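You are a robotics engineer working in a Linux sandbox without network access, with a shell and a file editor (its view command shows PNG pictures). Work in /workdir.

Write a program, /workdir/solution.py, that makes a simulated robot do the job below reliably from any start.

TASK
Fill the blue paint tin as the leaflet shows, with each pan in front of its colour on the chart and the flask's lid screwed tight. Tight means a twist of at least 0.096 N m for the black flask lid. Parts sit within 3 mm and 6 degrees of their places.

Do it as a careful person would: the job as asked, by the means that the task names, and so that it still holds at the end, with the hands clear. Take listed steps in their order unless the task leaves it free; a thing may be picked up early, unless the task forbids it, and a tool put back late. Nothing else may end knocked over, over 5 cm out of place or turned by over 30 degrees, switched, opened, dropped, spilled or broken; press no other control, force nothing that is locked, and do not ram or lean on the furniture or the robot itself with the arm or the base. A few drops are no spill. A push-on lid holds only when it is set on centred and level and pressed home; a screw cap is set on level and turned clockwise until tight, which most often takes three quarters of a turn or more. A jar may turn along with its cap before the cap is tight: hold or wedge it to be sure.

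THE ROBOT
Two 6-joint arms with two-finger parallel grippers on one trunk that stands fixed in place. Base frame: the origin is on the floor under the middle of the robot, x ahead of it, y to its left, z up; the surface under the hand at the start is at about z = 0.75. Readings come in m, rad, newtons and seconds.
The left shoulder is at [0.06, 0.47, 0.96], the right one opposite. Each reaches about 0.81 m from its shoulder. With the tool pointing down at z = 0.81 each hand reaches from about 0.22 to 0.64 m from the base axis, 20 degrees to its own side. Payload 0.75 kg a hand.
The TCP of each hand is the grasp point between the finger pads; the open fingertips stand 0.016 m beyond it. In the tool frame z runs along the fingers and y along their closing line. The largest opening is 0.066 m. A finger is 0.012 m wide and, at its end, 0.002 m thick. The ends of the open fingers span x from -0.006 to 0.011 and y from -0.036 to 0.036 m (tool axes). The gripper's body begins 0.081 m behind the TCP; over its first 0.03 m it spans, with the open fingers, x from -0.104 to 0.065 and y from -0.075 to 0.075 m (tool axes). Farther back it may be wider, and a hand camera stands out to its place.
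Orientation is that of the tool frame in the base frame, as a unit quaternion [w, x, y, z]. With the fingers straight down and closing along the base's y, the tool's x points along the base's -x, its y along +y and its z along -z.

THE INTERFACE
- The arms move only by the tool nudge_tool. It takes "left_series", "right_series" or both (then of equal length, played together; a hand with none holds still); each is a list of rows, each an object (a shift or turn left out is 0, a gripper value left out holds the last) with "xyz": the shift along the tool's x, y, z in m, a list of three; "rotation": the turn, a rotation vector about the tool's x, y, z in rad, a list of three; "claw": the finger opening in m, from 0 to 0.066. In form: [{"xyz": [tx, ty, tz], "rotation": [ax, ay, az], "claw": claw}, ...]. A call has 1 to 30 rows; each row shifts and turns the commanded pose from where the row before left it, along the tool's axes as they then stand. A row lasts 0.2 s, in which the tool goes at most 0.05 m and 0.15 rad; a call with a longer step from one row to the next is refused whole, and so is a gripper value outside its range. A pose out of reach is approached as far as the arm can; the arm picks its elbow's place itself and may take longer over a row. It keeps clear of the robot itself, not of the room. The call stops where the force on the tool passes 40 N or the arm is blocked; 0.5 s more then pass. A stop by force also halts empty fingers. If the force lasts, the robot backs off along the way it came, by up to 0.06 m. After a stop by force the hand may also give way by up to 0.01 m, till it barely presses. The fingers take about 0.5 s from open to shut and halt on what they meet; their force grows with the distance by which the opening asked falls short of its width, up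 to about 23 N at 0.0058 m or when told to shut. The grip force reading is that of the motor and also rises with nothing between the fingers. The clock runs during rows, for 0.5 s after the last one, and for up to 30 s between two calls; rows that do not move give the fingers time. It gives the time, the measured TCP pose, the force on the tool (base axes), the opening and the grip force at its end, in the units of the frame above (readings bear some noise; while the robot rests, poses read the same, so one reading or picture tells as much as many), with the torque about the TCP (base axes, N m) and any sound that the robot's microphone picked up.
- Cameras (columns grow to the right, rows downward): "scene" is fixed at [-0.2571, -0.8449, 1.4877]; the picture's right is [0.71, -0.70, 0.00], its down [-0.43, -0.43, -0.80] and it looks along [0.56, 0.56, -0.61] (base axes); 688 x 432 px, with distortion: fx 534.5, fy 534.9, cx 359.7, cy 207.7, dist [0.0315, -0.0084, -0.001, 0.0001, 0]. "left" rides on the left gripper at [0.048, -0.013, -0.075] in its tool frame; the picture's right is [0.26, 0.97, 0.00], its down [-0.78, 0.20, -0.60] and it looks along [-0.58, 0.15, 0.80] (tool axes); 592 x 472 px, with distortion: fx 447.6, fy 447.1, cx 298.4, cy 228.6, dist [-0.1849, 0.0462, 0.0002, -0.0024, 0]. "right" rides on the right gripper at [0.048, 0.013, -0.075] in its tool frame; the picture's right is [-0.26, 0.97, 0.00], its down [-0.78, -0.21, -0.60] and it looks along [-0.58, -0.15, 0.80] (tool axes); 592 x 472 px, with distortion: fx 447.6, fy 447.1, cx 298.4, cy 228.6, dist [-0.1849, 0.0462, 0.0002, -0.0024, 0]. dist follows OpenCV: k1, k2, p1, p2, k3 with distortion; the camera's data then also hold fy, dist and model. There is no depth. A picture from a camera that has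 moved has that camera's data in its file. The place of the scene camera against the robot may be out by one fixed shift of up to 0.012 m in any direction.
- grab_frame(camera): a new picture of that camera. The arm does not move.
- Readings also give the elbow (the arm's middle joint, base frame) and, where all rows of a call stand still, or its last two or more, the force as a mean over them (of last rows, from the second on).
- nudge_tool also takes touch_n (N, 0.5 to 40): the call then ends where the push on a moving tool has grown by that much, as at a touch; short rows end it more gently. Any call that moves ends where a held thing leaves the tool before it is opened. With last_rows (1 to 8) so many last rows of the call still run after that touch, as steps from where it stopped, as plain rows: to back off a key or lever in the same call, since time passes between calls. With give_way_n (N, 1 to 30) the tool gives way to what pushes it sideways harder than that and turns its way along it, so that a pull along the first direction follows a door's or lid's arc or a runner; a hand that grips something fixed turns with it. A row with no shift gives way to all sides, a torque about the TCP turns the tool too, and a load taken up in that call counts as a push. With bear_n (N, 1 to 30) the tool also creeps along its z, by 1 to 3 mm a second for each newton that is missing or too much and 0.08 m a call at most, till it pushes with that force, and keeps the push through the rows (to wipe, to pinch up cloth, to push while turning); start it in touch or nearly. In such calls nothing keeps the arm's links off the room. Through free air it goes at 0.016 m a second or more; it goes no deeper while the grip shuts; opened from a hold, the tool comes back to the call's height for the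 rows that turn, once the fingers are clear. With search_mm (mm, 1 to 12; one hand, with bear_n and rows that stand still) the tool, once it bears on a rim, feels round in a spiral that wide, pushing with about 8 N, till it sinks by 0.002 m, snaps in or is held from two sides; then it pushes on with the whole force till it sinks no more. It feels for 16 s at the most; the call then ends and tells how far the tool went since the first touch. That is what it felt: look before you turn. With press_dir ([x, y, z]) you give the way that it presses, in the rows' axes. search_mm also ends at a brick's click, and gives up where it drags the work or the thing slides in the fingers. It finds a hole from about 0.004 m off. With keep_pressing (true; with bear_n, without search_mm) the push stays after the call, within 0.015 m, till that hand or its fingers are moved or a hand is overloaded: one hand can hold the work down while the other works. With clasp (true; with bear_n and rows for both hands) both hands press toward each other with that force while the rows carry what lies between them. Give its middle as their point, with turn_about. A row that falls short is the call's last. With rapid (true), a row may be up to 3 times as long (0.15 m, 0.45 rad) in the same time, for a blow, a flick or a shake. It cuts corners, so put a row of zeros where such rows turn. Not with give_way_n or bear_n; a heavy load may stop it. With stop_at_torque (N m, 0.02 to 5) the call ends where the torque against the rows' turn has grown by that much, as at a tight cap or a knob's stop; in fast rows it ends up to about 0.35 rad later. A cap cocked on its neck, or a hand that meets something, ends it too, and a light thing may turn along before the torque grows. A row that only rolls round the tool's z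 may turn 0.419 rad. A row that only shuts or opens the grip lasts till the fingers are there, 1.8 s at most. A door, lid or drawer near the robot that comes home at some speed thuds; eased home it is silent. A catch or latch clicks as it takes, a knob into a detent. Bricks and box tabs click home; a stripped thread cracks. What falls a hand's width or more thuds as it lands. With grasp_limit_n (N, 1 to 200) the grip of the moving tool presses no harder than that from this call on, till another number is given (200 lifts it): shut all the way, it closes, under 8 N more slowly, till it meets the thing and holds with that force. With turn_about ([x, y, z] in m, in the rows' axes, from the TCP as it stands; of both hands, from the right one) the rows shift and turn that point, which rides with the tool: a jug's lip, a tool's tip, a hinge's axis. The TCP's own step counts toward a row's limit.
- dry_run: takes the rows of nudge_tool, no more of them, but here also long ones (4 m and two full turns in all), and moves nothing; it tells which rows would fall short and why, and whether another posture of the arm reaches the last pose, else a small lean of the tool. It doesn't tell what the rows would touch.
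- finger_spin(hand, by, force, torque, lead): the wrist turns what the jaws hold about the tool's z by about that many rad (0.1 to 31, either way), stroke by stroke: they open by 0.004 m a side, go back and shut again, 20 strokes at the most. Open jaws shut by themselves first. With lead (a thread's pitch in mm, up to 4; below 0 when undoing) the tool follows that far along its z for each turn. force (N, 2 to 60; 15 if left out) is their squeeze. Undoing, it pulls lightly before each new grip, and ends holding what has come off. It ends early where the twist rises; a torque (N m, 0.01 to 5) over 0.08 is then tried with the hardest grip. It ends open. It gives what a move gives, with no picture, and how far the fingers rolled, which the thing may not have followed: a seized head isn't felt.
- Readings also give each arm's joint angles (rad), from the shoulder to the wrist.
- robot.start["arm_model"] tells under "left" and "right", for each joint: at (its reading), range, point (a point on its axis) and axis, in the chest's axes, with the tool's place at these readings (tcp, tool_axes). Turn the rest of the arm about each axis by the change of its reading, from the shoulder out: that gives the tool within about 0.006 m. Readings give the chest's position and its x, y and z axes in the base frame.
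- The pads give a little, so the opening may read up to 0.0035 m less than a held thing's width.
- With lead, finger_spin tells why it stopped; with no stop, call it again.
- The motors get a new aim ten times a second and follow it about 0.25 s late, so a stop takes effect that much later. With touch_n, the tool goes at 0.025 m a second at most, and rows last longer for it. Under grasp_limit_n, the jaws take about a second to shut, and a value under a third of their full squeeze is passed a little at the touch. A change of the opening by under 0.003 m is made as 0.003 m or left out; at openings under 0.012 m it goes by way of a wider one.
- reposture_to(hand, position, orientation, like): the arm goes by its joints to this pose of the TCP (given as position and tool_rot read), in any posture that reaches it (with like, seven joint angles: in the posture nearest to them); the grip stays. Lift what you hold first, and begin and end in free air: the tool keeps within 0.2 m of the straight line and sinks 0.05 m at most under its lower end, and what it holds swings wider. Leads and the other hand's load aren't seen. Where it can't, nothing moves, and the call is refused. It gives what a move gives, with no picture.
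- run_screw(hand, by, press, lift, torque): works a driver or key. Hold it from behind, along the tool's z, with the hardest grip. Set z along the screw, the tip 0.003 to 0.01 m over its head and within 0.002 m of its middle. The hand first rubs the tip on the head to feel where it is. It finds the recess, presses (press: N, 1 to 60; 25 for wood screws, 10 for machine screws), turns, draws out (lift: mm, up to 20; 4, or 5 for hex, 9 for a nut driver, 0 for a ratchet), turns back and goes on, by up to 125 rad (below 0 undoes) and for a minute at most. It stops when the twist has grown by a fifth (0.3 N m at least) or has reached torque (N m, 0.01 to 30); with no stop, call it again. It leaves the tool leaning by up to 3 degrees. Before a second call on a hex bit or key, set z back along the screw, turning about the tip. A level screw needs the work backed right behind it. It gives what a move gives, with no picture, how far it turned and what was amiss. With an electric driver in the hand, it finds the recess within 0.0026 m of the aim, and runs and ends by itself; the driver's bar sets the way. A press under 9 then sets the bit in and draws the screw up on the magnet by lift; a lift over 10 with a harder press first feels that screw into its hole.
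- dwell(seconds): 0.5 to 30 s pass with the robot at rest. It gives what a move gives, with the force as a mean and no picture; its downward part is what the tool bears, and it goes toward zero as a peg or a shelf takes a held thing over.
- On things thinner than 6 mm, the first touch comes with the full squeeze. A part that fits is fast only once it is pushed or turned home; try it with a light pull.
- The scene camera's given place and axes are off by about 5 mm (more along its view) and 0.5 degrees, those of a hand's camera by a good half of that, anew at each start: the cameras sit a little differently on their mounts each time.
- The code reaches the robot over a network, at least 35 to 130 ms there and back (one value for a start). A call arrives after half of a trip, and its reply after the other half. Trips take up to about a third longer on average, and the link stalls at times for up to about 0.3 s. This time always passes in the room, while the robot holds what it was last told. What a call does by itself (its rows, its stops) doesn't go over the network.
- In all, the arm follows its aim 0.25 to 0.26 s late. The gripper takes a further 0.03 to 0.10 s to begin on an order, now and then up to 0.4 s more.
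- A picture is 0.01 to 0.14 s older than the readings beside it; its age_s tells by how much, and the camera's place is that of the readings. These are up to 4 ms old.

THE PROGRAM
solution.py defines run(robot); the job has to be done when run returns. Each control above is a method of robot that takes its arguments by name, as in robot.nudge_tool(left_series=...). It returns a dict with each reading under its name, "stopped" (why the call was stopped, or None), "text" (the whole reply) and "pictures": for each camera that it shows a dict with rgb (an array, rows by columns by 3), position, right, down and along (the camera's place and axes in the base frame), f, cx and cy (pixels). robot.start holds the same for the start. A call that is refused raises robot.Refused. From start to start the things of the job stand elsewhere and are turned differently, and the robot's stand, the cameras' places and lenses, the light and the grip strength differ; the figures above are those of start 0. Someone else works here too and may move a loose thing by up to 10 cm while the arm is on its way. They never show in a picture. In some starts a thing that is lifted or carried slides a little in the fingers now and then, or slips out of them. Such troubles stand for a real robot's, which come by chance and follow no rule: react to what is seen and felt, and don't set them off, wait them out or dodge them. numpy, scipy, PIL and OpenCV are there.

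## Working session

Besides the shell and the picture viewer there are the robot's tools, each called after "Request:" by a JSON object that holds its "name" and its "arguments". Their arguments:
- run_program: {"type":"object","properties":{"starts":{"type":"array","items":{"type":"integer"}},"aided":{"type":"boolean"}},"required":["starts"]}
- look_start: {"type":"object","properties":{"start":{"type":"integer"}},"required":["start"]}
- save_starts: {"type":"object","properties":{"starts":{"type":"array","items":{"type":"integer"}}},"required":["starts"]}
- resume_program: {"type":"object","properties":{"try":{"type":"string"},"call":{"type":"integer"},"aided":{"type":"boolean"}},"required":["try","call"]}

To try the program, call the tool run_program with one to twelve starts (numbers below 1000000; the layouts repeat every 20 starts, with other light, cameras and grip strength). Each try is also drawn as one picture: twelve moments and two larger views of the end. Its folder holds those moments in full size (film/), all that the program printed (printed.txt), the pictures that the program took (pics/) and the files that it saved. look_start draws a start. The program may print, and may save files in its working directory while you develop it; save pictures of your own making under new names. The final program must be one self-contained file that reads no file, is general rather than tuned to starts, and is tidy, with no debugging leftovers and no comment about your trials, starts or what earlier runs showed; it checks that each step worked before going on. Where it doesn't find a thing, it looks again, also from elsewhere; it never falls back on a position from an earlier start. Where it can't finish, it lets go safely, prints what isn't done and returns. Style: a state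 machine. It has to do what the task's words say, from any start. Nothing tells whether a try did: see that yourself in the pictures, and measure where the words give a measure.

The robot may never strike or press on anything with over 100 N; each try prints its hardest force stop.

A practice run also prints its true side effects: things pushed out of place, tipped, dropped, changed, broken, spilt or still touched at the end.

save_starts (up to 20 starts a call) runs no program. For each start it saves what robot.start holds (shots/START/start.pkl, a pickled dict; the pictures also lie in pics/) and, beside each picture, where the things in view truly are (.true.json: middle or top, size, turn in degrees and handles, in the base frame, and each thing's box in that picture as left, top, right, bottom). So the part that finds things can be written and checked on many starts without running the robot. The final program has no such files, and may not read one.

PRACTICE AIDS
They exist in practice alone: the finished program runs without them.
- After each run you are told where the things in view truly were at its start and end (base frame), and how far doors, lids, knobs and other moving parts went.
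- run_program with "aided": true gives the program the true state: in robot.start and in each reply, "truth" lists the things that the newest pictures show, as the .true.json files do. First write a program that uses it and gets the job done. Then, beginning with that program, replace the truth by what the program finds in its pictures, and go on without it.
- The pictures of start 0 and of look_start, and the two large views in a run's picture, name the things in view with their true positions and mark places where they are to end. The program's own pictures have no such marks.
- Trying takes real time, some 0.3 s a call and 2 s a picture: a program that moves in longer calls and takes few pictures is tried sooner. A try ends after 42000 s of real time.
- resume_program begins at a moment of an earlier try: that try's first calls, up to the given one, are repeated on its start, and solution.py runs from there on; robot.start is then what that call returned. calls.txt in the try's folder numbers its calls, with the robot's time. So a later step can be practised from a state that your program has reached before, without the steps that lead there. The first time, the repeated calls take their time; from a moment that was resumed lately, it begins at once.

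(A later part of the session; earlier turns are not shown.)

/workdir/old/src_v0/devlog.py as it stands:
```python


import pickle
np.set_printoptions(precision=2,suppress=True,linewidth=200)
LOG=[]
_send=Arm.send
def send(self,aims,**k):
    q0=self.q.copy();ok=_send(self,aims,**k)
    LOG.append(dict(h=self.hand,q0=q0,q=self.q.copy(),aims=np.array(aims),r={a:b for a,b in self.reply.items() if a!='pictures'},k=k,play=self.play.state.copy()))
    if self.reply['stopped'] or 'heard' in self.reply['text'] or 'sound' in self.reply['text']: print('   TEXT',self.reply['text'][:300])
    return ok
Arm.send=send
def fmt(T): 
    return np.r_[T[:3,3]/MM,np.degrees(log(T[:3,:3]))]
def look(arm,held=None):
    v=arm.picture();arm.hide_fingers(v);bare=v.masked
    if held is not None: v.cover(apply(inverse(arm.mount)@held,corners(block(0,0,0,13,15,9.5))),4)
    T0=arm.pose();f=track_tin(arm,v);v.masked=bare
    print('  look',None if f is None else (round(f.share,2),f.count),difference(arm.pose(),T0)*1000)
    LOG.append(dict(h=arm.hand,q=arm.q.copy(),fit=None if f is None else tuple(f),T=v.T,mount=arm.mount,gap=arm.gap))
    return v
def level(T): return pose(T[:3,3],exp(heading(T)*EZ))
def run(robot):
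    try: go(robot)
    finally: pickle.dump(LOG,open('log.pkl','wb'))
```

```bash
cd /workdir && cat src/find.py src/plan.py
```

```text
def chart_guesses(view):
    """Poses of the tin that put its chart on a row of evenly spaced colour patches, the likeliest first."""
    spots = [(middle, k) for k, colour in enumerate(HUES) if colour != "brown"
             for middle, _, length, width, _ in view.patches(view.tinted(HUES[colour]), CHART_Z * MM)
             if 24 < length < 42 and 12 < width < 24]
    if len(spots) < 3:
        return []
    middles, kinds = np.array([s[0] for s in spots]), np.array([s[1] for s in spots])
    guesses = []
    for i, j in zip(*np.nonzero(abs(np.linalg.norm(middles[:, None] - middles, axis=2) - WELL_PITCH) < 4)):
        pitch = middles[j] - middles[i]
        for _ in range(2):
            place = np.round((middles - middles[i]) @ pitch / (pitch @ pitch))
            row = (np.linalg.norm(middles - middles[i] - np.outer(place, pitch), axis=1) < 5) & (abs(place) < 8)
            pitch = np.polyfit(place[row], middles[row], 1)[0] if row.sum() > 2 else pitch
        for first in range(int(-place[row].min()), int(8 - place[row].max()) if row.sum() > 2 else 0):
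            k = (first + place[row]).astype(int)
            yaw = np.arctan2(pitch[0], -pitch[1])
            T = flat(*middles[row].mean(0), 0, yaw) @ flat(-CHART_X, -WELL_YS[k].mean(), 0)
            if all(np.linalg.norm(unstep(inverse(T) @ other)) > 0.012 for _, other in guesses):
                guesses.append((row.sum() + np.sum(kinds[row] == k) + np.cos(yaw), T))
    return [T for _, T in sorted(guesses, key=lambda g: -g[0])]


def find_tin(view):
    """The tin's fit in the picture, with no earlier knowledge of its place."""
    for T in chart_guesses(view)[:6]:
        fit = align(view, inverse(view.T) @ T, tin_model, [0.02] * 3 + [0.07] * 3, (16, 12, 8, 6, 4, 3, 2))
        if fit.share > 0.6 and fit.count > 150:
            return fit
    return None


def follow_tin(arm, view):
    """The tin's fit near where the arm expects it."""
    B = np.eye(6)
    B[:3, 3:] = cross_matrix(arm.pose()[:3, 3])
    doubt = arm.skew.covariance(arm.q) * 4 + np.diag([0.7 * MM] * 3 + [0.004] * 3) ** 2
    blur = 450 * np.sqrt(np.trace(doubt[:3, :3]) / 0.15 ** 2 + np.trace(doubt[3:, 3:])) / 2
    fit = align(view, inverse(view.T), tin_model, B @ doubt @ B.T, search=int(min(blur + 8, 50)) * (blur > 7))
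    return fit if fit.share > 0.6 and fit.count >= 40 else None


def read_chart(view):
    """The colours of the chart, in the order of the wells; None unless each is seen just once."""
    uv = view.project(np.array([[(CHART_X + dx, y, CHART_Z) for dx in range(-8, 9, 2)] for y in WELL_YS]) * MM)
    if view.clear(uv).sum(1).min() < 3:
        return None
    hue, _, value = np.array([np.median(sample(view.hsv, row[view.clear(row)]), 0) for row in uv]).T
    cost = np.array([np.abs(wrap(hue - np.mean(HUES[colour]), 360)) for colour in HUES])
    cost[list(HUES).index("brown")] += 40 * value / value.max()
    colours, wells = linear_sum_assignment(cost.T)[::-1]
    return [list(HUES)[k] for k in colours] if cost[colours, wells].max() < 55 else None


def find_part(view, part, heights):
    """The part's pose in the picture, if it stands at about one of these heights (mm) and not too far off."""
    found = [part.fit(view, T, [0.006, 0.006, 0.004, 0.02, 0.02, 0.25], 10) for z in heights
             for T in part.guesses(view, z) if np.linalg.norm(T[:3, 3] - view.T[:3, 3]) < 0.36]
    found = [(share, T) for T, share in found if T is not None and part.confirmed(view, T)]
    return max(found, key=lambda f: f[0])[1] if found else None


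Plan = namedtuple("Plan", "cost arm turn hold goal final")
NO_PLAN = Plan(np.inf, None, None, None, None, False)
TILTS = np.radians([0, 5, 10, 15, 20, 25])
OPENING = 12.0
STROKE = np.radians(60)


def cheapest(options, default):
    return min(options, key=lambda option: option[0], default=default)


class Planner:
    """Chooses the hand and the hold for a part, and a spot to hand it over where one hand cannot do it all."""

    def __init__(self, arms, parts, board):
        self.arms, self.parts, self.board = arms, parts, board

    def room(self, points, part):
        """The least distance in mm from the points to the tin and to the other parts."""
        gaps = [distance(points, box) for box in TIN_BLOCKS]
        gaps += [distance(apply(inverse(other.pose), points), other.box)
                 for other in self.parts if other is not part and other.pose is not None]
        return min(gaps) / MM

    def cost(self, arm, part, place, hold):
        """Cost of having the open fingers about the part at this place. The hand stays over the board."""
        T = place @ hold
        strain = arm.strain(T)
        if np.isinf(strain):
            return strain
        fingers = [finger_points(part.width(hold) + extra, s, range(0, 36, 6)) for s in (-1, 1) for extra in (0, OPENING)]
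        room = self.room(apply(T, np.vstack(fingers)), part)
        beyond = np.abs(apply(inverse(self.board) @ T, HAND_POINTS)[:, 1]).max() - BOARD_BOX[1, 1]
        return strain + max(beyond / 0.015, 0) ** 2 + max(4 - room, 0) ** 2 + 40 * (room < 0.5)

    def pick(self, arm, part, place, hold):
        return cheapest([(self.cost(arm, part, place @ flat(0, 0, 0, turn), hold), turn) for turn in part.turns], None)

    def finish(self, arm, part, hold):
        """The cost of bringing the part home, and its pose there."""
        if isinstance(part, Lid):
            starts = [part.home @ flat(0, 0, 0, turn) for turn in part.turns]
            strains = np.array([arm.strain(T @ hold) for T in starts])
            strains += np.roll(strains, int(round(STROKE / part.turns[1])))
            return strains.min(), starts[strains.argmin()]
        places = [part.home] if isinstance(part, Brush) else [part.leaning(arm.side, 0, 0)]
        places += [part.home] * isinstance(part, Flask)
        return max(arm.strain(T @ hold) for T in places), part.home

    def direct(self, part, place):
        best = NO_PLAN
        for arm in self.arms:
            for yaw in (-arm.side * np.pi / 2, arm.side * np.pi / 2):
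                for tilt in TILTS:
                    cost, hold = (tilt / 0.2) ** 2 + 5 * (yaw * arm.side > 0), part.hold(yaw, tilt)
                    if cost < best.cost:
                        ending, goal = self.finish(arm, part, hold)
                        if cost + ending < best.cost:
                            taking, turn = self.pick(arm, part, place, hold)
                            best = cheapest([best, Plan(cost + ending + taking, arm, turn, hold, goal, True)], None)
        return best

    def spots(self, part):
        """Free places on the board for the part, those best within reach of both arms first."""
        shoulders = [apply(inverse(arm.skew.anchor), SHOULDER[arm.hand]) for arm in self.arms]
        grid = np.array([(x, y, z) for x in np.linspace(*part.box[:, 0], 4) for y in np.linspace(*part.box[:, 1], 9)
                         for z in part.box[:, 2]])
        spots = [self.board @ flat(x, side * y, part.rest_z, yaw) for x in range(-38, 150, 15)
                 for y in range(137, 280, 15) for side in (-1, 1) for yaw in (0, np.pi / 2)]
        for T in sorted(spots, key=lambda T: max(np.linalg.norm(T[:3, 3] - s) for s in shoulders)):
            if self.room(apply(T, grid), part) > 7 and distance(apply(T, grid), TIN_BOX) > 7 * MM:
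                yield T

    def shift(self, part, spots):
        """The cheapest way to move the part to one of the spots, each given with the cost of going on from it."""
        best = NO_PLAN
        for arm in self.arms:
            for yaw in (-arm.side * np.pi / 2, 0)[:1 + isinstance(part, Pan)]:
                for tilt in TILTS:
                    hold = part.hold(yaw, tilt)
                    taking, turn = self.pick(arm, part, part.pose, hold)
                    for onward, spot in spots:
                        cost = (tilt / 0.2) ** 2 + taking + onward
                        if cost < best.cost:
                            laying, lay = self.pick(arm, part, spot, hold)
                            plan = Plan(cost + laying, arm, turn, hold, spot @ flat(0, 0, 0, lay), False)
                            best = cheapest([best, plan], None)
        return best

    def plan(self, part):
        best = self.direct(part, part.pose)
        if best.cost > 12:
            spots = [(self.direct(part, T).cost + 8, T) for T in islice(self.spots(part), 12)]
            best = cheapest([best, self.shift(part, spots)], None)
        if np.isinf(best.cost):
            raise Trouble(f"no hand reaches the {part.name}")
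        return best
```

```bash
cd /workdir && cat src/job.py src/devlog.py
```

```text
PARK = {"left": (0.28, 0.42, 1.08), "right": (0.24, -0.38, 1.08)}
SAFE, CARRY = 60.0, 44.0
ENTRY_OFFSET, ENTRY_DEPTH = 1.5, 1.8


def swung(T, point, by):
    """The hand's pose turned about its wrist so that the point moves sideways by so much."""
    wrist = apply(T, -TIP[:3, 3] - HAND * EZ)
    lever = point - wrist
    by = by - EZ * (by @ lever) / lever[2]
    return pose(wrist, exp(np.cross(lever, by) / (lever @ lever))) @ pose(-wrist) @ T


class Job:
    """The state machine: each state does one step, checks it and returns the next state."""

    def __init__(self, robot):
        self.robot = robot
        self.arms = [Arm(robot, hand) for hand in HANDS]
        self.parts, self.board = [], np.eye(4)
        self.arm, self.part, self.plan, self.held = self.arms[0], None, None, None

    def run(self):
        state = self.prepare
        while state:
            try:
                state = state()
            except (Trouble, self.robot.Refused) as trouble:
                print("Trouble:", trouble)
                state = self.recover if self.part and state != self.finish else None

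    # Moving between the work and the waiting places

    def waiting_pose(self, arm, y=None):
        x, park_y, z = PARK[arm.hand]
        return inverse(arm.skew.anchor) @ pose([x, park_y if y is None else y, z], facing())

    def gate(self, arm):
        return self.waiting_pose(arm, arm.skew.anchor[1, 3] + arm.side * 0.18)

    def park(self, arm):
        if not arm.parked:
            here = arm.pose()
            arm.move(raised(here, max(SAFE - here[2, 3] / MM, 0)), self.gate(arm), self.waiting_pose(arm), pace=35)
            arm.parked = True

    def engage(self, arm):
        for other in self.arms:
            if other is not arm:
                self.park(other)
        if arm.parked:
            arm.move(self.gate(arm), pace=35)
        arm.parked, self.arm = False, arm

    # Looking

    def look(self):
        """Takes a picture and corrects the arm's pose by the tin in it; view.anchored tells whether it could."""
        arm, view = self.arm, self.arm.picture()
        bare = view.masked
        for part in self.parts:
            if part.done or (part is self.part and self.held is not None):
                T = part.pose if part.done else arm.pose() @ self.held
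                view.cover(apply(inverse(view.T) @ T, part.hull()), 3)
        fit = follow_tin(arm, view) if arm.skew.samples else None
        if fit is None:
            fit = find_tin(view)
            if fit is not None:
                self.place_tin(level(view.T @ fit.C))
        if fit is not None:
            T = inverse(fit.C) @ inverse(arm.mount)
            B = np.eye(6)
            B[:3, 3:] = -cross_matrix(T[:3, 3])
            arm.skew.learn(arm.q, T, B @ fit.covariance @ B.T * 2)
        view.T, view.masked, view.anchored = arm.pose() @ arm.mount, bare, fit is not None
        return view

    def place_tin(self, found):
        """Takes note of the tin's being found afresh at this pose in the axes used so far."""
        if not self.arm.skew.samples:
            anchor = self.arm.skew.anchor @ found
            for arm in self.arms:
                if not arm.skew.samples:
                    arm.skew.anchor = anchor
        elif np.linalg.norm(found[:2, 3]) > 0.015 or abs(heading(found)) > 0.1:
            change = inverse(flat(*found[:2, 3] / MM, 0, heading(found)))
            self.board = change @ self.board
            for arm in self.arms:
                arm.skew.rebase(change)
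            for part in self.parts:
                if part.pose is not None and not part.done:
                    part.pose = change @ part.pose

    def look_at(self, arm, target, yaw, away):
        T = arm.viewpoint(target, yaw, away)
        if T is None:
            return None
        self.engage(arm)
        arm.travel(T, SAFE, claw=WIDEST)
        return self.look()

    def note_parts(self, view, heights=(0,)):
        """Notes where the picture shows the parts that are still loose; returns those that it shows."""
        seen = []
        for part in self.parts:
            T = None if part.done else find_part(view, part, heights if part is self.part else (0,))
            if T is not None and distance(apply(inverse(self.board), T[None, :3, 3]), BOARD_BOX) < 0.1:
                part.pose = level(T if part.pose is None else part.nearest_turn(T, part.pose))
                seen.append(part)
        return seen

    def see_held(self):
        """Looks at the part in the fingers; returns its pose."""
        arm, part = self.arm, self.part
        if arm.gap < part.width(self.plan.hold) - 4:
            raise Trouble(f"the {part.name} has left the fingers")
        view = self.look()
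        B = block_diag(self.held[:3, :3].T, self.held[:3, :3].T)
        spread = B @ np.diag([0.003, 0.001, 0.003, 0.03, 0.12, 0.03]) ** 2 @ B.T
        T, _ = part.fit(view, arm.pose() @ self.held, spread, 16)
        if T is not None:
            self.held = inverse(arm.pose()) @ T
        return arm.pose() @ self.held

    def touch(self):
        for arm in self.arms:
            arm.skew.touches += 1

    # States

    def prepare(self):
        """Calibrates the hand cameras and clears the space over the table."""
        for arm in reversed(self.arms):
            here = arm.pose()
            known = arm.find_mount(View(self.robot.start["pictures"][arm.hand]))
            arm.move(raised(here, max(PARK[arm.hand][2] * 1000 - BOARD_GUESS - 30 - here[2, 3] / MM, 0)),
                     self.waiting_pose(arm), claw=WIDEST)
            arm.parked = True
            for y in (0.3, 0.2, 0.1):
                if not known:
                    arm.move(self.waiting_pose(arm, arm.side * y))
                    known = arm.find_mount(arm.picture())
                    arm.move(self.waiting_pose(arm))
        return self.locate_tin

    def locate_tin(self):
        """Finds the tin and reads from its chart which pan belongs in which well."""
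        arm, colours = self.arms[0], None
        for x, y, yaw in ((450, 60, 0), (380, 0, -0.4), (520, 140, 0), (380, 180, 0.3), (480, -40, -0.6), (300, 80, 0)):
            if not arm.skew.samples:
                self.look_at(arm, (x, y, 0), yaw, 380)
        for yaw, y in ((-0.7, 20), (-1.3, 0), (0, 0), (-0.4, -40), (-1.0, 50)):
            if arm.skew.samples and colours is None:
                view = self.look_at(arm, (70, y, 0), yaw, 260)
                colours = read_chart(view) if view and view.anchored else None
        if colours is None:
            print("Not done: the paint tin and its chart were not found.")
            return self.finish
        self.parts = [Pan(colour, y) for colour, y in zip(colours, WELL_YS)]
        self.parts += [Brush("brush", flat(CLIP_X, np.mean(CLIP_YS), CLIP_SEAT + 4.5)),
                       Flask("flask", flat(0, BAY_Y, BAY_FLOOR)), Lid("flask lid", flat(0, BAY_Y, BAY_FLOOR + 25))]
        return self.survey

    def survey(self):
        """Each hand looks over its end of the board."""
        for arm in self.arms:
            for target, yaw, away in (((50, 0, 0), -arm.side * 0.8, 270), ((50, arm.side * 190, 0), -arm.side * 0.3, 260)):
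                view = self.look_at(arm, target, yaw, away) if target[1] or not arm.skew.samples else None
                if view:
                    self.note_parts(view)
        return self.choose

    def choose(self):
        """Takes the next part in the leaflet's order and plans its way."""
        self.part = next((part for part in self.parts if not part.done), None)
        if self.part is None or self.part.troubles > 8:
            return self.finish
        if self.part.pose is None:
            return self.search
        self.plan = Planner(self.arms, self.parts, self.board).plan(self.part)
        self.part.pose = self.part.pose @ flat(0, 0, 0, self.plan.turn)
        return self.pick

    def search(self):
        """Looks for the part where it was last, then all over the board."""
        part = self.part
        places = [(x, y) for y in (190, -190, 0, 260, -250, 90, -90) for x in (0, 110)]
        if part.hint is not None:
            places = sorted(places + [tuple(part.hint)], key=lambda place: np.linalg.norm(place - part.hint))
        for turn in (0.3, 0.9):
            for x, y in places:
                for arm in sorted(self.arms, key=lambda arm: -arm.side * y):
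                    view = self.look_at(arm, (x, y, 0), -arm.side * turn * (y > -220), 220)
                    if view:
                        break
                if view and part in self.note_parts(view, (0, 10, 20)):
                    return self.choose
        print(f"The {part.name} was not found.")
        return self.finish

    def pick(self):
        """Closes in on the part, looking at it on the way, and takes it."""
        arm, part, hold = self.plan.arm, self.part, self.plan.hold
        width = part.width(hold)
        self.engage(arm)
        arm.travel(raised(part.pose @ hold, 42), SAFE - 15, claw=max(width + OPENING, 42))
        for height in (part.box[1, 2] / MM - part.grip_z + 5, 0):
            planned, view = part.pose, self.look()
            T, _ = part.fit(view, planned, [0.004, 0.004, 0.002, 0.02, 0.02, 0.1], 20)
            if height:
                self.note_parts(view)
            if T is None or not part.confirmed(view, T):
                part.hint, part.pose = planned[:2, 3] / MM, None
                self.note_parts(view)
                raise Trouble(f"the {part.name} is not where it was")
            part.pose = level(T)
            if np.linalg.norm(difference(T, planned)[:2]) > 0.012:
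                return self.choose
            arm.settle(raised(part.pose @ hold, height), 1.2 if height == 0 else 3, pace=10,
                       claw=None if height else width + OPENING)
        arm.grip(0)
        if abs(arm.gap + 1 - width) > 3:
            raise Trouble(f"the fingers missed the {part.name}")
        self.held = inverse(arm.pose()) @ part.pose
        self.held[1, 3] = 0
        return self.carry

    def carry(self):
        """Brings the part over its goal."""
        arm, part, plan = self.arm, self.part, self.plan
        goal = part.leaning(arm.side, ENTRY_OFFSET, 0) if plan.final and isinstance(part, Block) else plan.goal
        under = -part.box[0, 2] / MM
        over = (part.home[2, 3] / MM + 20 if isinstance(part, Lid) and plan.final else 38 + under) - goal[2, 3] / MM
        arm.travel(raised(goal, over) @ inverse(self.held), CARRY + under + part.grip_z)
        self.see_held()
        if not plan.final:
            return self.set_down
        return self.insert if isinstance(part, Block) else self.lay_in if isinstance(part, Brush) else self.cap

    def set_down(self):
        """Leaves the part on the board for the next hold."""
        arm, goal = self.arm, self.plan.goal
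        arm.move(raised(goal, 5) @ inverse(self.held), pace=10)
        self.see_held()
        arm.move(raised(goal, -0.3) @ inverse(self.held), pace=3, forces=[np.zeros(3)])
        return self.release

    def insert(self):
        """Dips one corner into the recess, slides it against the two walls and lowers the part along them."""
        arm, part = self.arm, self.part
        toward = np.array([-1, arm.side, 0])
        for _ in range(4):
            arm.settle(part.leaning(arm.side, ENTRY_OFFSET, -3) @ inverse(self.held), 1.2, pace=8)
            self.see_held()
            dipped = part.leaning(arm.side, ENTRY_OFFSET, ENTRY_DEPTH)
            corner, dipped = apply(dipped, part.box[1] * toward), dipped @ inverse(self.held)
            slid = swung(dipped, corner, toward * (ENTRY_OFFSET + 1.5) * MM)
            sink = (corner[2] - apply(slid @ self.held, part.box[1] * toward)[2]) / MM
            arm.move(dipped, slid, raised(slid, sink + ENTRY_DEPTH - 6), pace=1.5,
                     forces=np.outer([0, 0.4, 0.4], toward))
            self.touch()
            T = self.see_held()
            if T[2, 3] / MM < part.rim - 1.2 and np.linalg.norm(difference(T, part.home)[:2]) < 2 * MM:
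                return self.lower if isinstance(part, Flask) else self.release
        raise Trouble(f"the {part.name} does not go in")

    def lower(self):
        """Straightens the flask in the bay and lowers it to the floor."""
        arm, part = self.arm, self.part
        arm.move(raised(part.home, 5) @ inverse(self.held), part.home @ inverse(self.held), pace=2, forces=np.zeros((2, 3)))
        return self.release

    def lay_in(self):
        """Lays the brush into both clips."""
        arm, part = self.arm, self.part
        arm.settle(raised(part.home, 8) @ inverse(self.held), 0.9, pace=8)
        self.see_held()
        arm.move(raised(part.home, -0.5) @ inverse(self.held), pace=2, forces=[np.zeros(3)])
        self.touch()
        self.see_held()
        return self.release

    def cap(self):
        return None

    def release(self):
        """Lets go, draws back and looks where the part has come to lie."""
        arm, part = self.arm, self.part
        part.pose, self.held = level(arm.pose() @ self.held), None
        arm.grip(part.width(self.plan.hold) + OPENING - 2)
        arm.move(raised(arm.pose(), 22))
        if isinstance(part, Brush):
            arm.grip(50)
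        T, _ = part.fit(self.look(), part.pose, [0.003, 0.003, 0.003, 0.1, 0.1, 0.1], 16)
        if T is None:
            raise Trouble(f"the {part.name} is not where it was put")
        part.pose = level(T)
        if self.plan.final:
            off = difference(T, part.home)
            if np.abs(off[:3]).max() > 2 * MM or np.linalg.norm(off[3:]) > 0.07:
                raise Trouble(f"the {part.name} does not sit in its place")
            part.done = True
        return self.choose

    def recover(self):
        """Frees the hand after a step that went wrong, and starts on the part anew."""
        arm, part = self.arm, self.part
        part.troubles += 1
        if part.troubles > 12:
            return self.finish
        if self.held is not None:
            if arm.gap > part.width(self.plan.hold) - 4:
                return self.carry
            part.hint, part.pose, self.held = arm.pose()[:2, 3] / MM, None, None
        elif arm.gap < 38:
            arm.grip(arm.gap + OPENING)
        return self.choose

    def finish(self):
        """Takes the hands clear and tells what is left undone."""
        for arm in self.arms:
            self.park(arm)
        for part in self.parts:
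            if not part.done:
                print(f"Not done: the {part.name}.")
        return None


def run(robot):
    Job(robot).run()


import pickle, time
np.set_printoptions(precision=1,suppress=True,linewidth=200)
LOG=[];NCALL=[0]
def fmt(T): return None if T is None else np.r_[T[:3,3]/MM,np.degrees(log(T[:3,:3]))]
_take=Arm.take
_send=Arm.send
def send(self,aims,**k):
    q0=self.q.copy()
    try: _send(self,aims,**k)
    finally:
        LOG.append(dict(h=self.hand,q0=q0,q=self.q.copy(),aims=np.array(aims),r={a:b for a,b in self.reply.items() if a!='pictures'},k=k,play=self.play.state.copy(),pose=self.pose()))
        t=self.reply['text']
        if self.reply['stopped'] or 'hear' in t or 'sound' in t or 'thud' in t or 'click' in t or 'crack' in t: print('   TEXT',[l for l in t.split('\n') if not l.startswith(('left_','right_','chest'))])
Arm.send=send
_learn=Play.learn
def learn(self,lag,way,travel,J):
    LOG[-1]['learn']=(lag,way,travel,J);_learn(self,lag,way,travel,J)
Play.learn=learn
_move=Arm.move
def move(self,*goals,**k):
    _move(self,*goals,**k);LOG[-1]['goal']=goals[-1];LOG[-1]['forces']=k.get('forces')
    if k.get('pace',25)<=10: print('     move',k.get('pace'),difference(self.pose(),goals[-1])*1000,'q3 %.2f'%self.q[2])
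Arm.move=move
_look=Job.look
def look(self):
    T0=self.arm.pose();v=_look(self);NCALL[0]+=1
    print('   look',NCALL[0],self.arm.hand,v.anchored,difference(self.arm.pose(),T0)*1000,'t',self.arm.reply['t'])
    LOG.append(dict(h=self.arm.hand,q=self.arm.q.copy(),T=v.T,mount=self.arm.mount,gap=self.arm.gap,held=self.held,part=self.part and self.part.name,anchor=self.arm.skew.anchor,anchored=v.anchored))
    return v
Job.look=look
_fit=Part.fit
def fit(self,view,T,spread,search):
    r=_fit(self,view,T,spread,search)
    if search!=10: print('     fit',self.name,round(r[1],2),fmt(r[0]))
    return r
Part.fit=fit
_note=Job.note_parts
def note(self,view,heights=(0,)):
    s=_note(self,view,heights);print('     seen',[(p.name,(p.pose[:3,3]/MM).round().astype(int).tolist()) for p in s]);return s
Job.note_parts=note
def traced(name):
    f=getattr(Job,name)
    def g(self):
        if name not in('choose',): print(name.upper(),self.part and self.part.name)
        r=f(self)
        if name=='choose' and r==self.pick:
            p=self.plan;print('PLAN',self.part.name,p.arm.hand,'cost %.1f'%p.cost,'tilt %.0f'%np.degrees(np.arccos(-p.hold[2,2])),'final' if p.final else fmt(p.goal))
        if name=='pick' and self.held is not None: print('     gap',self.arm.gap,'held',fmt(self.plan.hold@self.held))
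        if name=='locate_tin': print('     anchor',fmt(self.arms[0].skew.anchor))
        return r
    setattr(Job,name,g)
for n in 'prepare locate_tin survey choose search pick carry set_down insert lower lay_in cap release recover finish screw inspect'.split():
    if hasattr(Job,n): traced(n)
def run(robot):
    job=Job(robot)
    try: job.run()
    finally:
        pickle.dump(LOG,open('log.pkl','wb'))
        state=dict(parts=[(type(p).__name__,p.__dict__) for p in job.parts],arms=[dict(skew=a.skew.__dict__,play=a.play.__dict__,command=a.command,mount=a.mount,parked=a.parked) for a in job.arms],held=job.held,plan=job.plan and job.plan._replace(arm=job.plan.arm.hand)._asdict())
        pickle.dump(state,open('state.pkl','wb'))
```

```bash
cd /workdir && cat an7.py an6.py dev.py mont.py; ls runs; ls runs/012_start2; cat shots/2/pics/000_scene.true.json | head -c 6000
```

```text
from dev import *
loadsrc(globals(),'kin','vis','model','arm')
np.set_printoptions(precision=2,suppress=True)
def grav(h,q):
    p,R,P,A=chain(h,q)
    ms=[((P[1]+P[2])/2,0.7,2),((P[2]+P[4])/2,0.6,3),(P[4]+0.09*R[:,2],0.9,6)]
    g=np.zeros(6)
    for c,m,n in ms:
        g[:n]+=(np.cross(A,c-P)@np.array([0,0,-9.81*m]))[:n]
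    return g
def rows(run,h):
    out=[]
    for e in pickle.load(open(run+'/log.pkl','rb')):
        if e.get('h')!=h or 'learn' not in e: continue
        lag,way,tr,J=e['learn'];dq=e['q']-e['q0']
        out.append(dict(t=e['r']['t'],lag=lag*1e3,way=way,dq=dq*1e3,g=grav(h,e['q']),q=e['q'],J=J,n=len(e['aims']),aims=e['aims']))
    return out
if __name__=='__main__':
  panels=[]
  for h in HANDS:
    D=rows(sys.argv[1],h);print(h,len(D))
    L=np.array([d['lag'] for d in D]);W=np.array([d['way'] for d in D]);Q=np.array([d['dq'] for d in D]);G=np.array([d['g'] for d in D]);T=np.array([d['t'] for d in D])
    q=np.array([d['q'] for d in D])
    for j in range(6):
        ok=(abs(W[:,j])>=1)&(Q[:,j]*W[:,j]>3)
        x=G[:,j] if j not in(0,5) else q[:,j]
        panels.append((f'{h} j{j+1} lag vs grav',[(x[ok&(W[:,j]==s)],L[ok&(W[:,j]==s),j],0) for s in (1,-1)]))
  plot(panels,'v/a.png',3,500,300)
from dev import *
loadsrc(globals(),'kin','vis','model','arm')
np.set_printoptions(precision=1,formatter={'float':lambda x:'%6.1f'%x})
LOG=pickle.load(open(sys.argv[1]+'/log.pkl','rb'))
t0,t1=float(sys.argv[2]),float(sys.argv[3])
for e in LOG:
    if 'aims' not in e or not t0<e['r']['t']<t1: continue
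    a=e['aims'][-1];w=e['learn'][1] if 'learn' in e else None
    print(e['h'][0],'%5.0f'%e['r']['t'],'n%2d'%len(e['aims']),'dq',(e['q']-e['q0'])[:5]*1000,'lag',(e['q']-a)[:5]*1000,'way',''.join('+' if x>=1 else '-' if x<=-1 else '0' for x in w[:5]) if w is not None else 'claw ' if 'goal' not in e else 'force','sag',e['play'][1:3]*1000,'fr',e['play'][7:9]*1000)
import json,pickle,numpy as np,cv2,glob
from scipy.spatial.transform import Rotation as Rot
np.set_printoptions(precision=4,suppress=True,linewidth=200)
def loadpic(f):
    d=json.load(open(f.replace('.png','.json')))
    d={k:(np.array(v) if isinstance(v,list) else v) for k,v in d.items()}
    d['rgb']=cv2.imread(f)[:,:,::-1].copy()
    return d
def campose(d):
    R=np.stack([d['right'],d['down'],d['along']],1); u,s,v=np.linalg.svd(R)
    return u@v,np.array(d['position'],float)
def proj(d,R,p,X):
    Y=(np.asarray(X,float)-p)@R
    x=Y[...,0]/Y[...,2];y=Y[...,1]/Y[...,2];k1,k2,p1,p2,k3=d['dist']
    r2=x*x+y*y;g=1+k1*r2+k2*r2*r2
    return np.stack([d['f']*(x*g+2*p1*x*y+p2*(r2+2*x*x))+d['cx'],d['fy']*(y*g+p1*(r2+2*y*y)+2*p2*x*y)+d['cy']],-1)
def zoom(f,box,s,out,grid=20):
    im=cv2.imread(f) if isinstance(f,str) else f
    x0,y0,x1,y1=box
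    z=cv2.resize(im[y0:y1,x0:x1],None,fx=s,fy=s,interpolation=cv2.INTER_CUBIC)
    if out: cv2.imwrite(out,z)
    return z
import sys; sys.path.insert(0,'/workdir/src')
def plot(panels,out,cols=3,W=420,H=280):
    ims=[]
    cl=[(200,0,0),(0,0,220),(0,150,0),(150,0,150),(0,150,200),(0,0,0)]
    for title,series in panels:
        im=np.full((H,W,3),255,np.uint8)
        X=np.concatenate([np.asarray(s[0],float) for s in series]);Y=np.concatenate([np.asarray(s[1],float) for s in series])
        x0,x1,y0,y1=X.min(),X.max()+1e-9,Y.min(),Y.max()+1e-9
        f=lambda x,y:(int(50+(x-x0)/(x1-x0)*(W-60)),int(H-20-(y-y0)/(y1-y0)*(H-45)))
        for t in np.linspace(0,1,5):
            y=y0+t*(y1-y0);cv2.line(im,f(x0,y),f(x1,y),(225,225,225));cv2.putText(im,f'{y:.3g}',(0,f(x0,y)[1]+4),0,0.38,(0,0,0))
            x=x0+t*(x1-x0);cv2.line(im,f(x,y0),f(x,y1),(225,225,225));cv2.putText(im,f'{x:.3g}',(f(x,y0)[0]-14,H-5),0,0.38,(0,0,0))
        for k,s in enumerate(series):
            P=[f(x,y) for x,y in zip(s[0],s[1])]
            if len(s)<3:
                for a,b in zip(P,P[1:]):cv2.line(im,a,b,cl[k%6],1,cv2.LINE_AA)
            for a in P:cv2.circle(im,a,2,cl[k%6],-1)
        cv2.putText(im,title,(60,14),0,0.5,(0,0,0));ims.append(im)
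    while len(ims)%cols: ims.append(np.full((H,W,3),255,np.uint8))
    cv2.imwrite(out,np.vstack([np.hstack(ims[i:i+cols]) for i in range(0,len(ims),cols)]))
def loadsrc(g,*names):
    for n in names: exec(compile(open(f'/workdir/src/{n}.py').read(),f'/workdir/src/{n}.py','exec'),g)
def overlay(v,polys,centre,half=70,s=5,gain=1.0):
    """polys: list of (Nx3 points in m, closed); crop about the 3D centre"""
    c=v.project(np.array(centre)[None])[0];x0,y0=int(c[0]-half),int(c[1]-half)
    im=np.clip((v.rgb*gain)**0.8*255,0,255).astype(np.uint8)[...,::-1]
    im=cv2.copyMakeBorder(im,400,400,400,400,0)[y0+400:y0+400+2*half,x0+400:x0+400+2*half]
    im=cv2.resize(im,None,fx=s,fy=s,interpolation=cv2.INTER_CUBIC)
    cl=[(0,255,255),(0,255,0),(255,0,255),(0,0,255),(255,255,0),(255,128,0)]
    for k,P in enumerate(polys):
        uv=(v.project(P)-[x0,y0]+0.5)*s-0.5
        for p in uv: cv2.circle(im,(int(round(p[0])),int(round(p[1]))),1,cl[k%6],-1)
    return im
def parfit(g,views,fn,p0,sig,reaches=(10,6,4,3,2,2),verbose=True):
    """fn(p,view,eye_world)->(T,edges): fits p"""
    p=np.array(p0,float);p0=p.copy();sig=np.array(sig,float)
    for reach in reaches:
        A=[];b=[];W=[];stat=[]
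        for i,v in enumerate(views):
            T,e=fn(p,i,v.T[:3,3]);C=g['inverse'](v.T)@T
            keep=v.clear(v.pixel(g['apply'](C,e[:,:3])))
            if keep.sum()<3: continue
            uv,n=g['outline'](v,C,e[keep]);off,st=g['seek'](v,uv,n,e[keep,9],reach)
            J=[]
            for k in range(len(p)):
                q=p.copy();q[k]+=1e-4*max(sig[k],1e-3);T2,e2=fn(q,i,v.T[:3,3])
                if len(e2)!=len(e): J.append(0*off);continue
                J.append(np.sum((v.project(g['apply'](T2,e2[keep,:3]))-uv)*n,1)/(q[k]-p[k]))
            tr=np.clip((st-0.012)/0.06,0,1);sc=max(0.6,0.3*reach)
            A.append(np.array(J).T);b.append(off);W.append(tr/(1+(off/sc)**2)**2);stat.append((keep.sum(),round(np.mean((abs(off)<1.2)&(tr>0.1)),2),round(np.median(abs(off)),2)))
        A=np.vstack(A);b=np.concatenate(b);W=np.concatenate(W)
        H=A.T@(A*W[:,None])+np.diag(1/sig**2)
        p+=np.linalg.solve(H,A.T@(W*b)-(p-p0)/sig**2)
    if verbose: print('p',p,'\nsd',np.sqrt(np.diag(np.linalg.inv(H))),'\n',[tuple(float(x) for x in s) for s in stat])
    return p
import sys,cv2,numpy as np,glob
def mont(files,out,cols=3,scale=1.0,rot=False):
    ims=[]
    for f in files:
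        im=cv2.imread(f) if isinstance(f,str) else f
        if rot: im=im[::-1,::-1].copy()
        im=cv2.resize(im,None,fx=scale,fy=scale,interpolation=cv2.INTER_CUBIC if scale>1 else cv2.INTER_AREA)
        if isinstance(f,str): cv2.putText(im,f.split('/')[-1],(4,14),0,0.5,(0,255,255),1)
        ims.append(im)
    H=max(i.shape[0] for i in ims);W=max(i.shape[1] for i in ims)
    ims=[cv2.copyMakeBorder(i,0,H-i.shape[0],0,W-i.shape[1],0) for i in ims]
    while len(ims)%cols: ims.append(np.zeros_like(ims[0]))
    cv2.imwrite(out,np.vstack([np.hstack(ims[i:i+cols]) for i in range(0,len(ims),cols)]))
if __name__=='__main__':
    mont(sys.argv[4:],sys.argv[1],int(sys.argv[2]),float(sys.argv[3]))
002_start2
003_start2
004_start2
005_start2
006_start2
007_start2
008_start2
009_start2
010_start2
011_start2
012_start2
calls.txt
film
film.png
log.pkl
pics
printed.txt
solution.py
state.pkl
{"time_s": 0.0, "things": [{"name": "yellow paint pan", "centre": [0.383, -0.175, 0.762], "size": [0.019, 0.03, 0.013], "yaw": -85.0, "tilt": 0, "foot_top_z": [0.756, 0.769], "box": [405, 215, 424, 231]}, {"name": "orange paint pan", "centre": [0.443, 0.215, 0.762], "size": [0.019, 0.03, 0.013], "yaw": -97.0, "tilt": 0, "foot_top_z": [0.756, 0.769], "box": [201, 286, 219, 307]}, {"name": "red paint pan", "centre": [0.443, -0.115, 0.762], "size": [0.019, 0.03, 0.013], "yaw": -87.0, "tilt": 0, "foot_top_z": [0.756, 0.769], "box": [361, 212, 378, 228]}, {"name": "purple paint pan", "centre": [0.383, 0.275, 0.762], "size": [0.019, 0.03, 0.013], "yaw": -90.0, "tilt": 0, "foot_top_z": [0.756, 0.769], "box": [181, 324, 202, 348]}, {"name": "blue paint pan", "centre": [0.383, -0.115, 0.762], "size": [0.019, 0.03, 0.013], "yaw": -94.0, "tilt": 0, "foot_top_z": [0.756, 0.769], "box": [381, 227, 399, 243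]}, {"name": "teal paint pan", "centre": [0.443, 0.275, 0.762], "size": [0.019, 0.03, 0.013], "yaw": -82.0, "tilt": 0, "foot_top_z": [0.756, 0.769], "box": [164, 303, 186, 324]}, {"name": "green paint pan", "centre": [0.368, 0.197, 0.762], "size": [0.019, 0.03, 0.013], "yaw": 58.0, "tilt": 0, "foot_top_z": [0.756, 0.769], "box": [236, 307, 250, 328]}, {"name": "brown paint pan", "centre": [0.443, -0.175, 0.762], "size": [0.019, 0.03, 0.013], "yaw": -84.0, "tilt": 0, "foot_top_z": [0.756, 0.769], "box": [385, 200, 402, 215]}, {"name": "red travel brush", "centre": [0.517, 0.258, 0.77], "size": [0.009, 0.009, 0.15], "yaw": -32.0, "tilt": 90, "foot_top_z": [0.766, 0.775], "box": [119, 260, 207, 301]}, {"name": "square water flask", "centre": [0.517, -0.125, 0.774], "size": [0.036, 0.036, 0.037], "yaw": -90.0, "tilt": 0, "foot_top_z": [0.756, 0.793], "box": [337, 184, 362, 209]}, {"name": "black flask lid", "centre": [0.517, -0.195, 0.763], "size": [0.028, 0.028, 0.014], "yaw": -90.0, "tilt": 0, "foot_top_z": [0.756, 0.769], "box": [370, 181, 384, 194]}, {"name": "blue paint tin", "centre": [0.402, 0.05, 0.769], "size": [0.234, 0.102, 0.026], "yaw": -90.0, "tilt": 0, "foot_top_z": [0.756, 0.782], "box": [233, 219, 380, 318]}, {"name": "paint parts board", "centre": [0.455, 0.05, 0.761], "size": [0.62, 0.226, 0.022], "yaw": -90.0, "tilt": 0, "foot_top_z": [0.75, 0.772], "box": [94, 169, 461, 388]}, {"name": "paint tin lid", "centre": [0.506, 0.05, 0.762], "handles": [[0.556, 0.05, 0.778]], "moves": "turns", "axis": [0.0, 1.0, 0.0], "pivot": [0.454, 0.05, 0.781], "now": 180.0, "shut_open": [0.0, 180.0], "box": [205, 194, 344, 281]}, {"name": "paint rag", "centre": [0.683, 0.122, 0.759], "corners": [[0.776, 0.094, 0.753], [0.762, 0.178, 0.754], [0.599, 0.191, 0.754], [0.624, 0.027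, 0.753]], "top_z": 0.779, "own_corners": [[0.762, 0.178, 0.754], [0.776, 0.094, 0.753], [0.624, 0.027, 0.753], [0.599, 0.191, 0.754]], "lies_open": 0.8, "box": [154, 183, 252, 247]}]}
```

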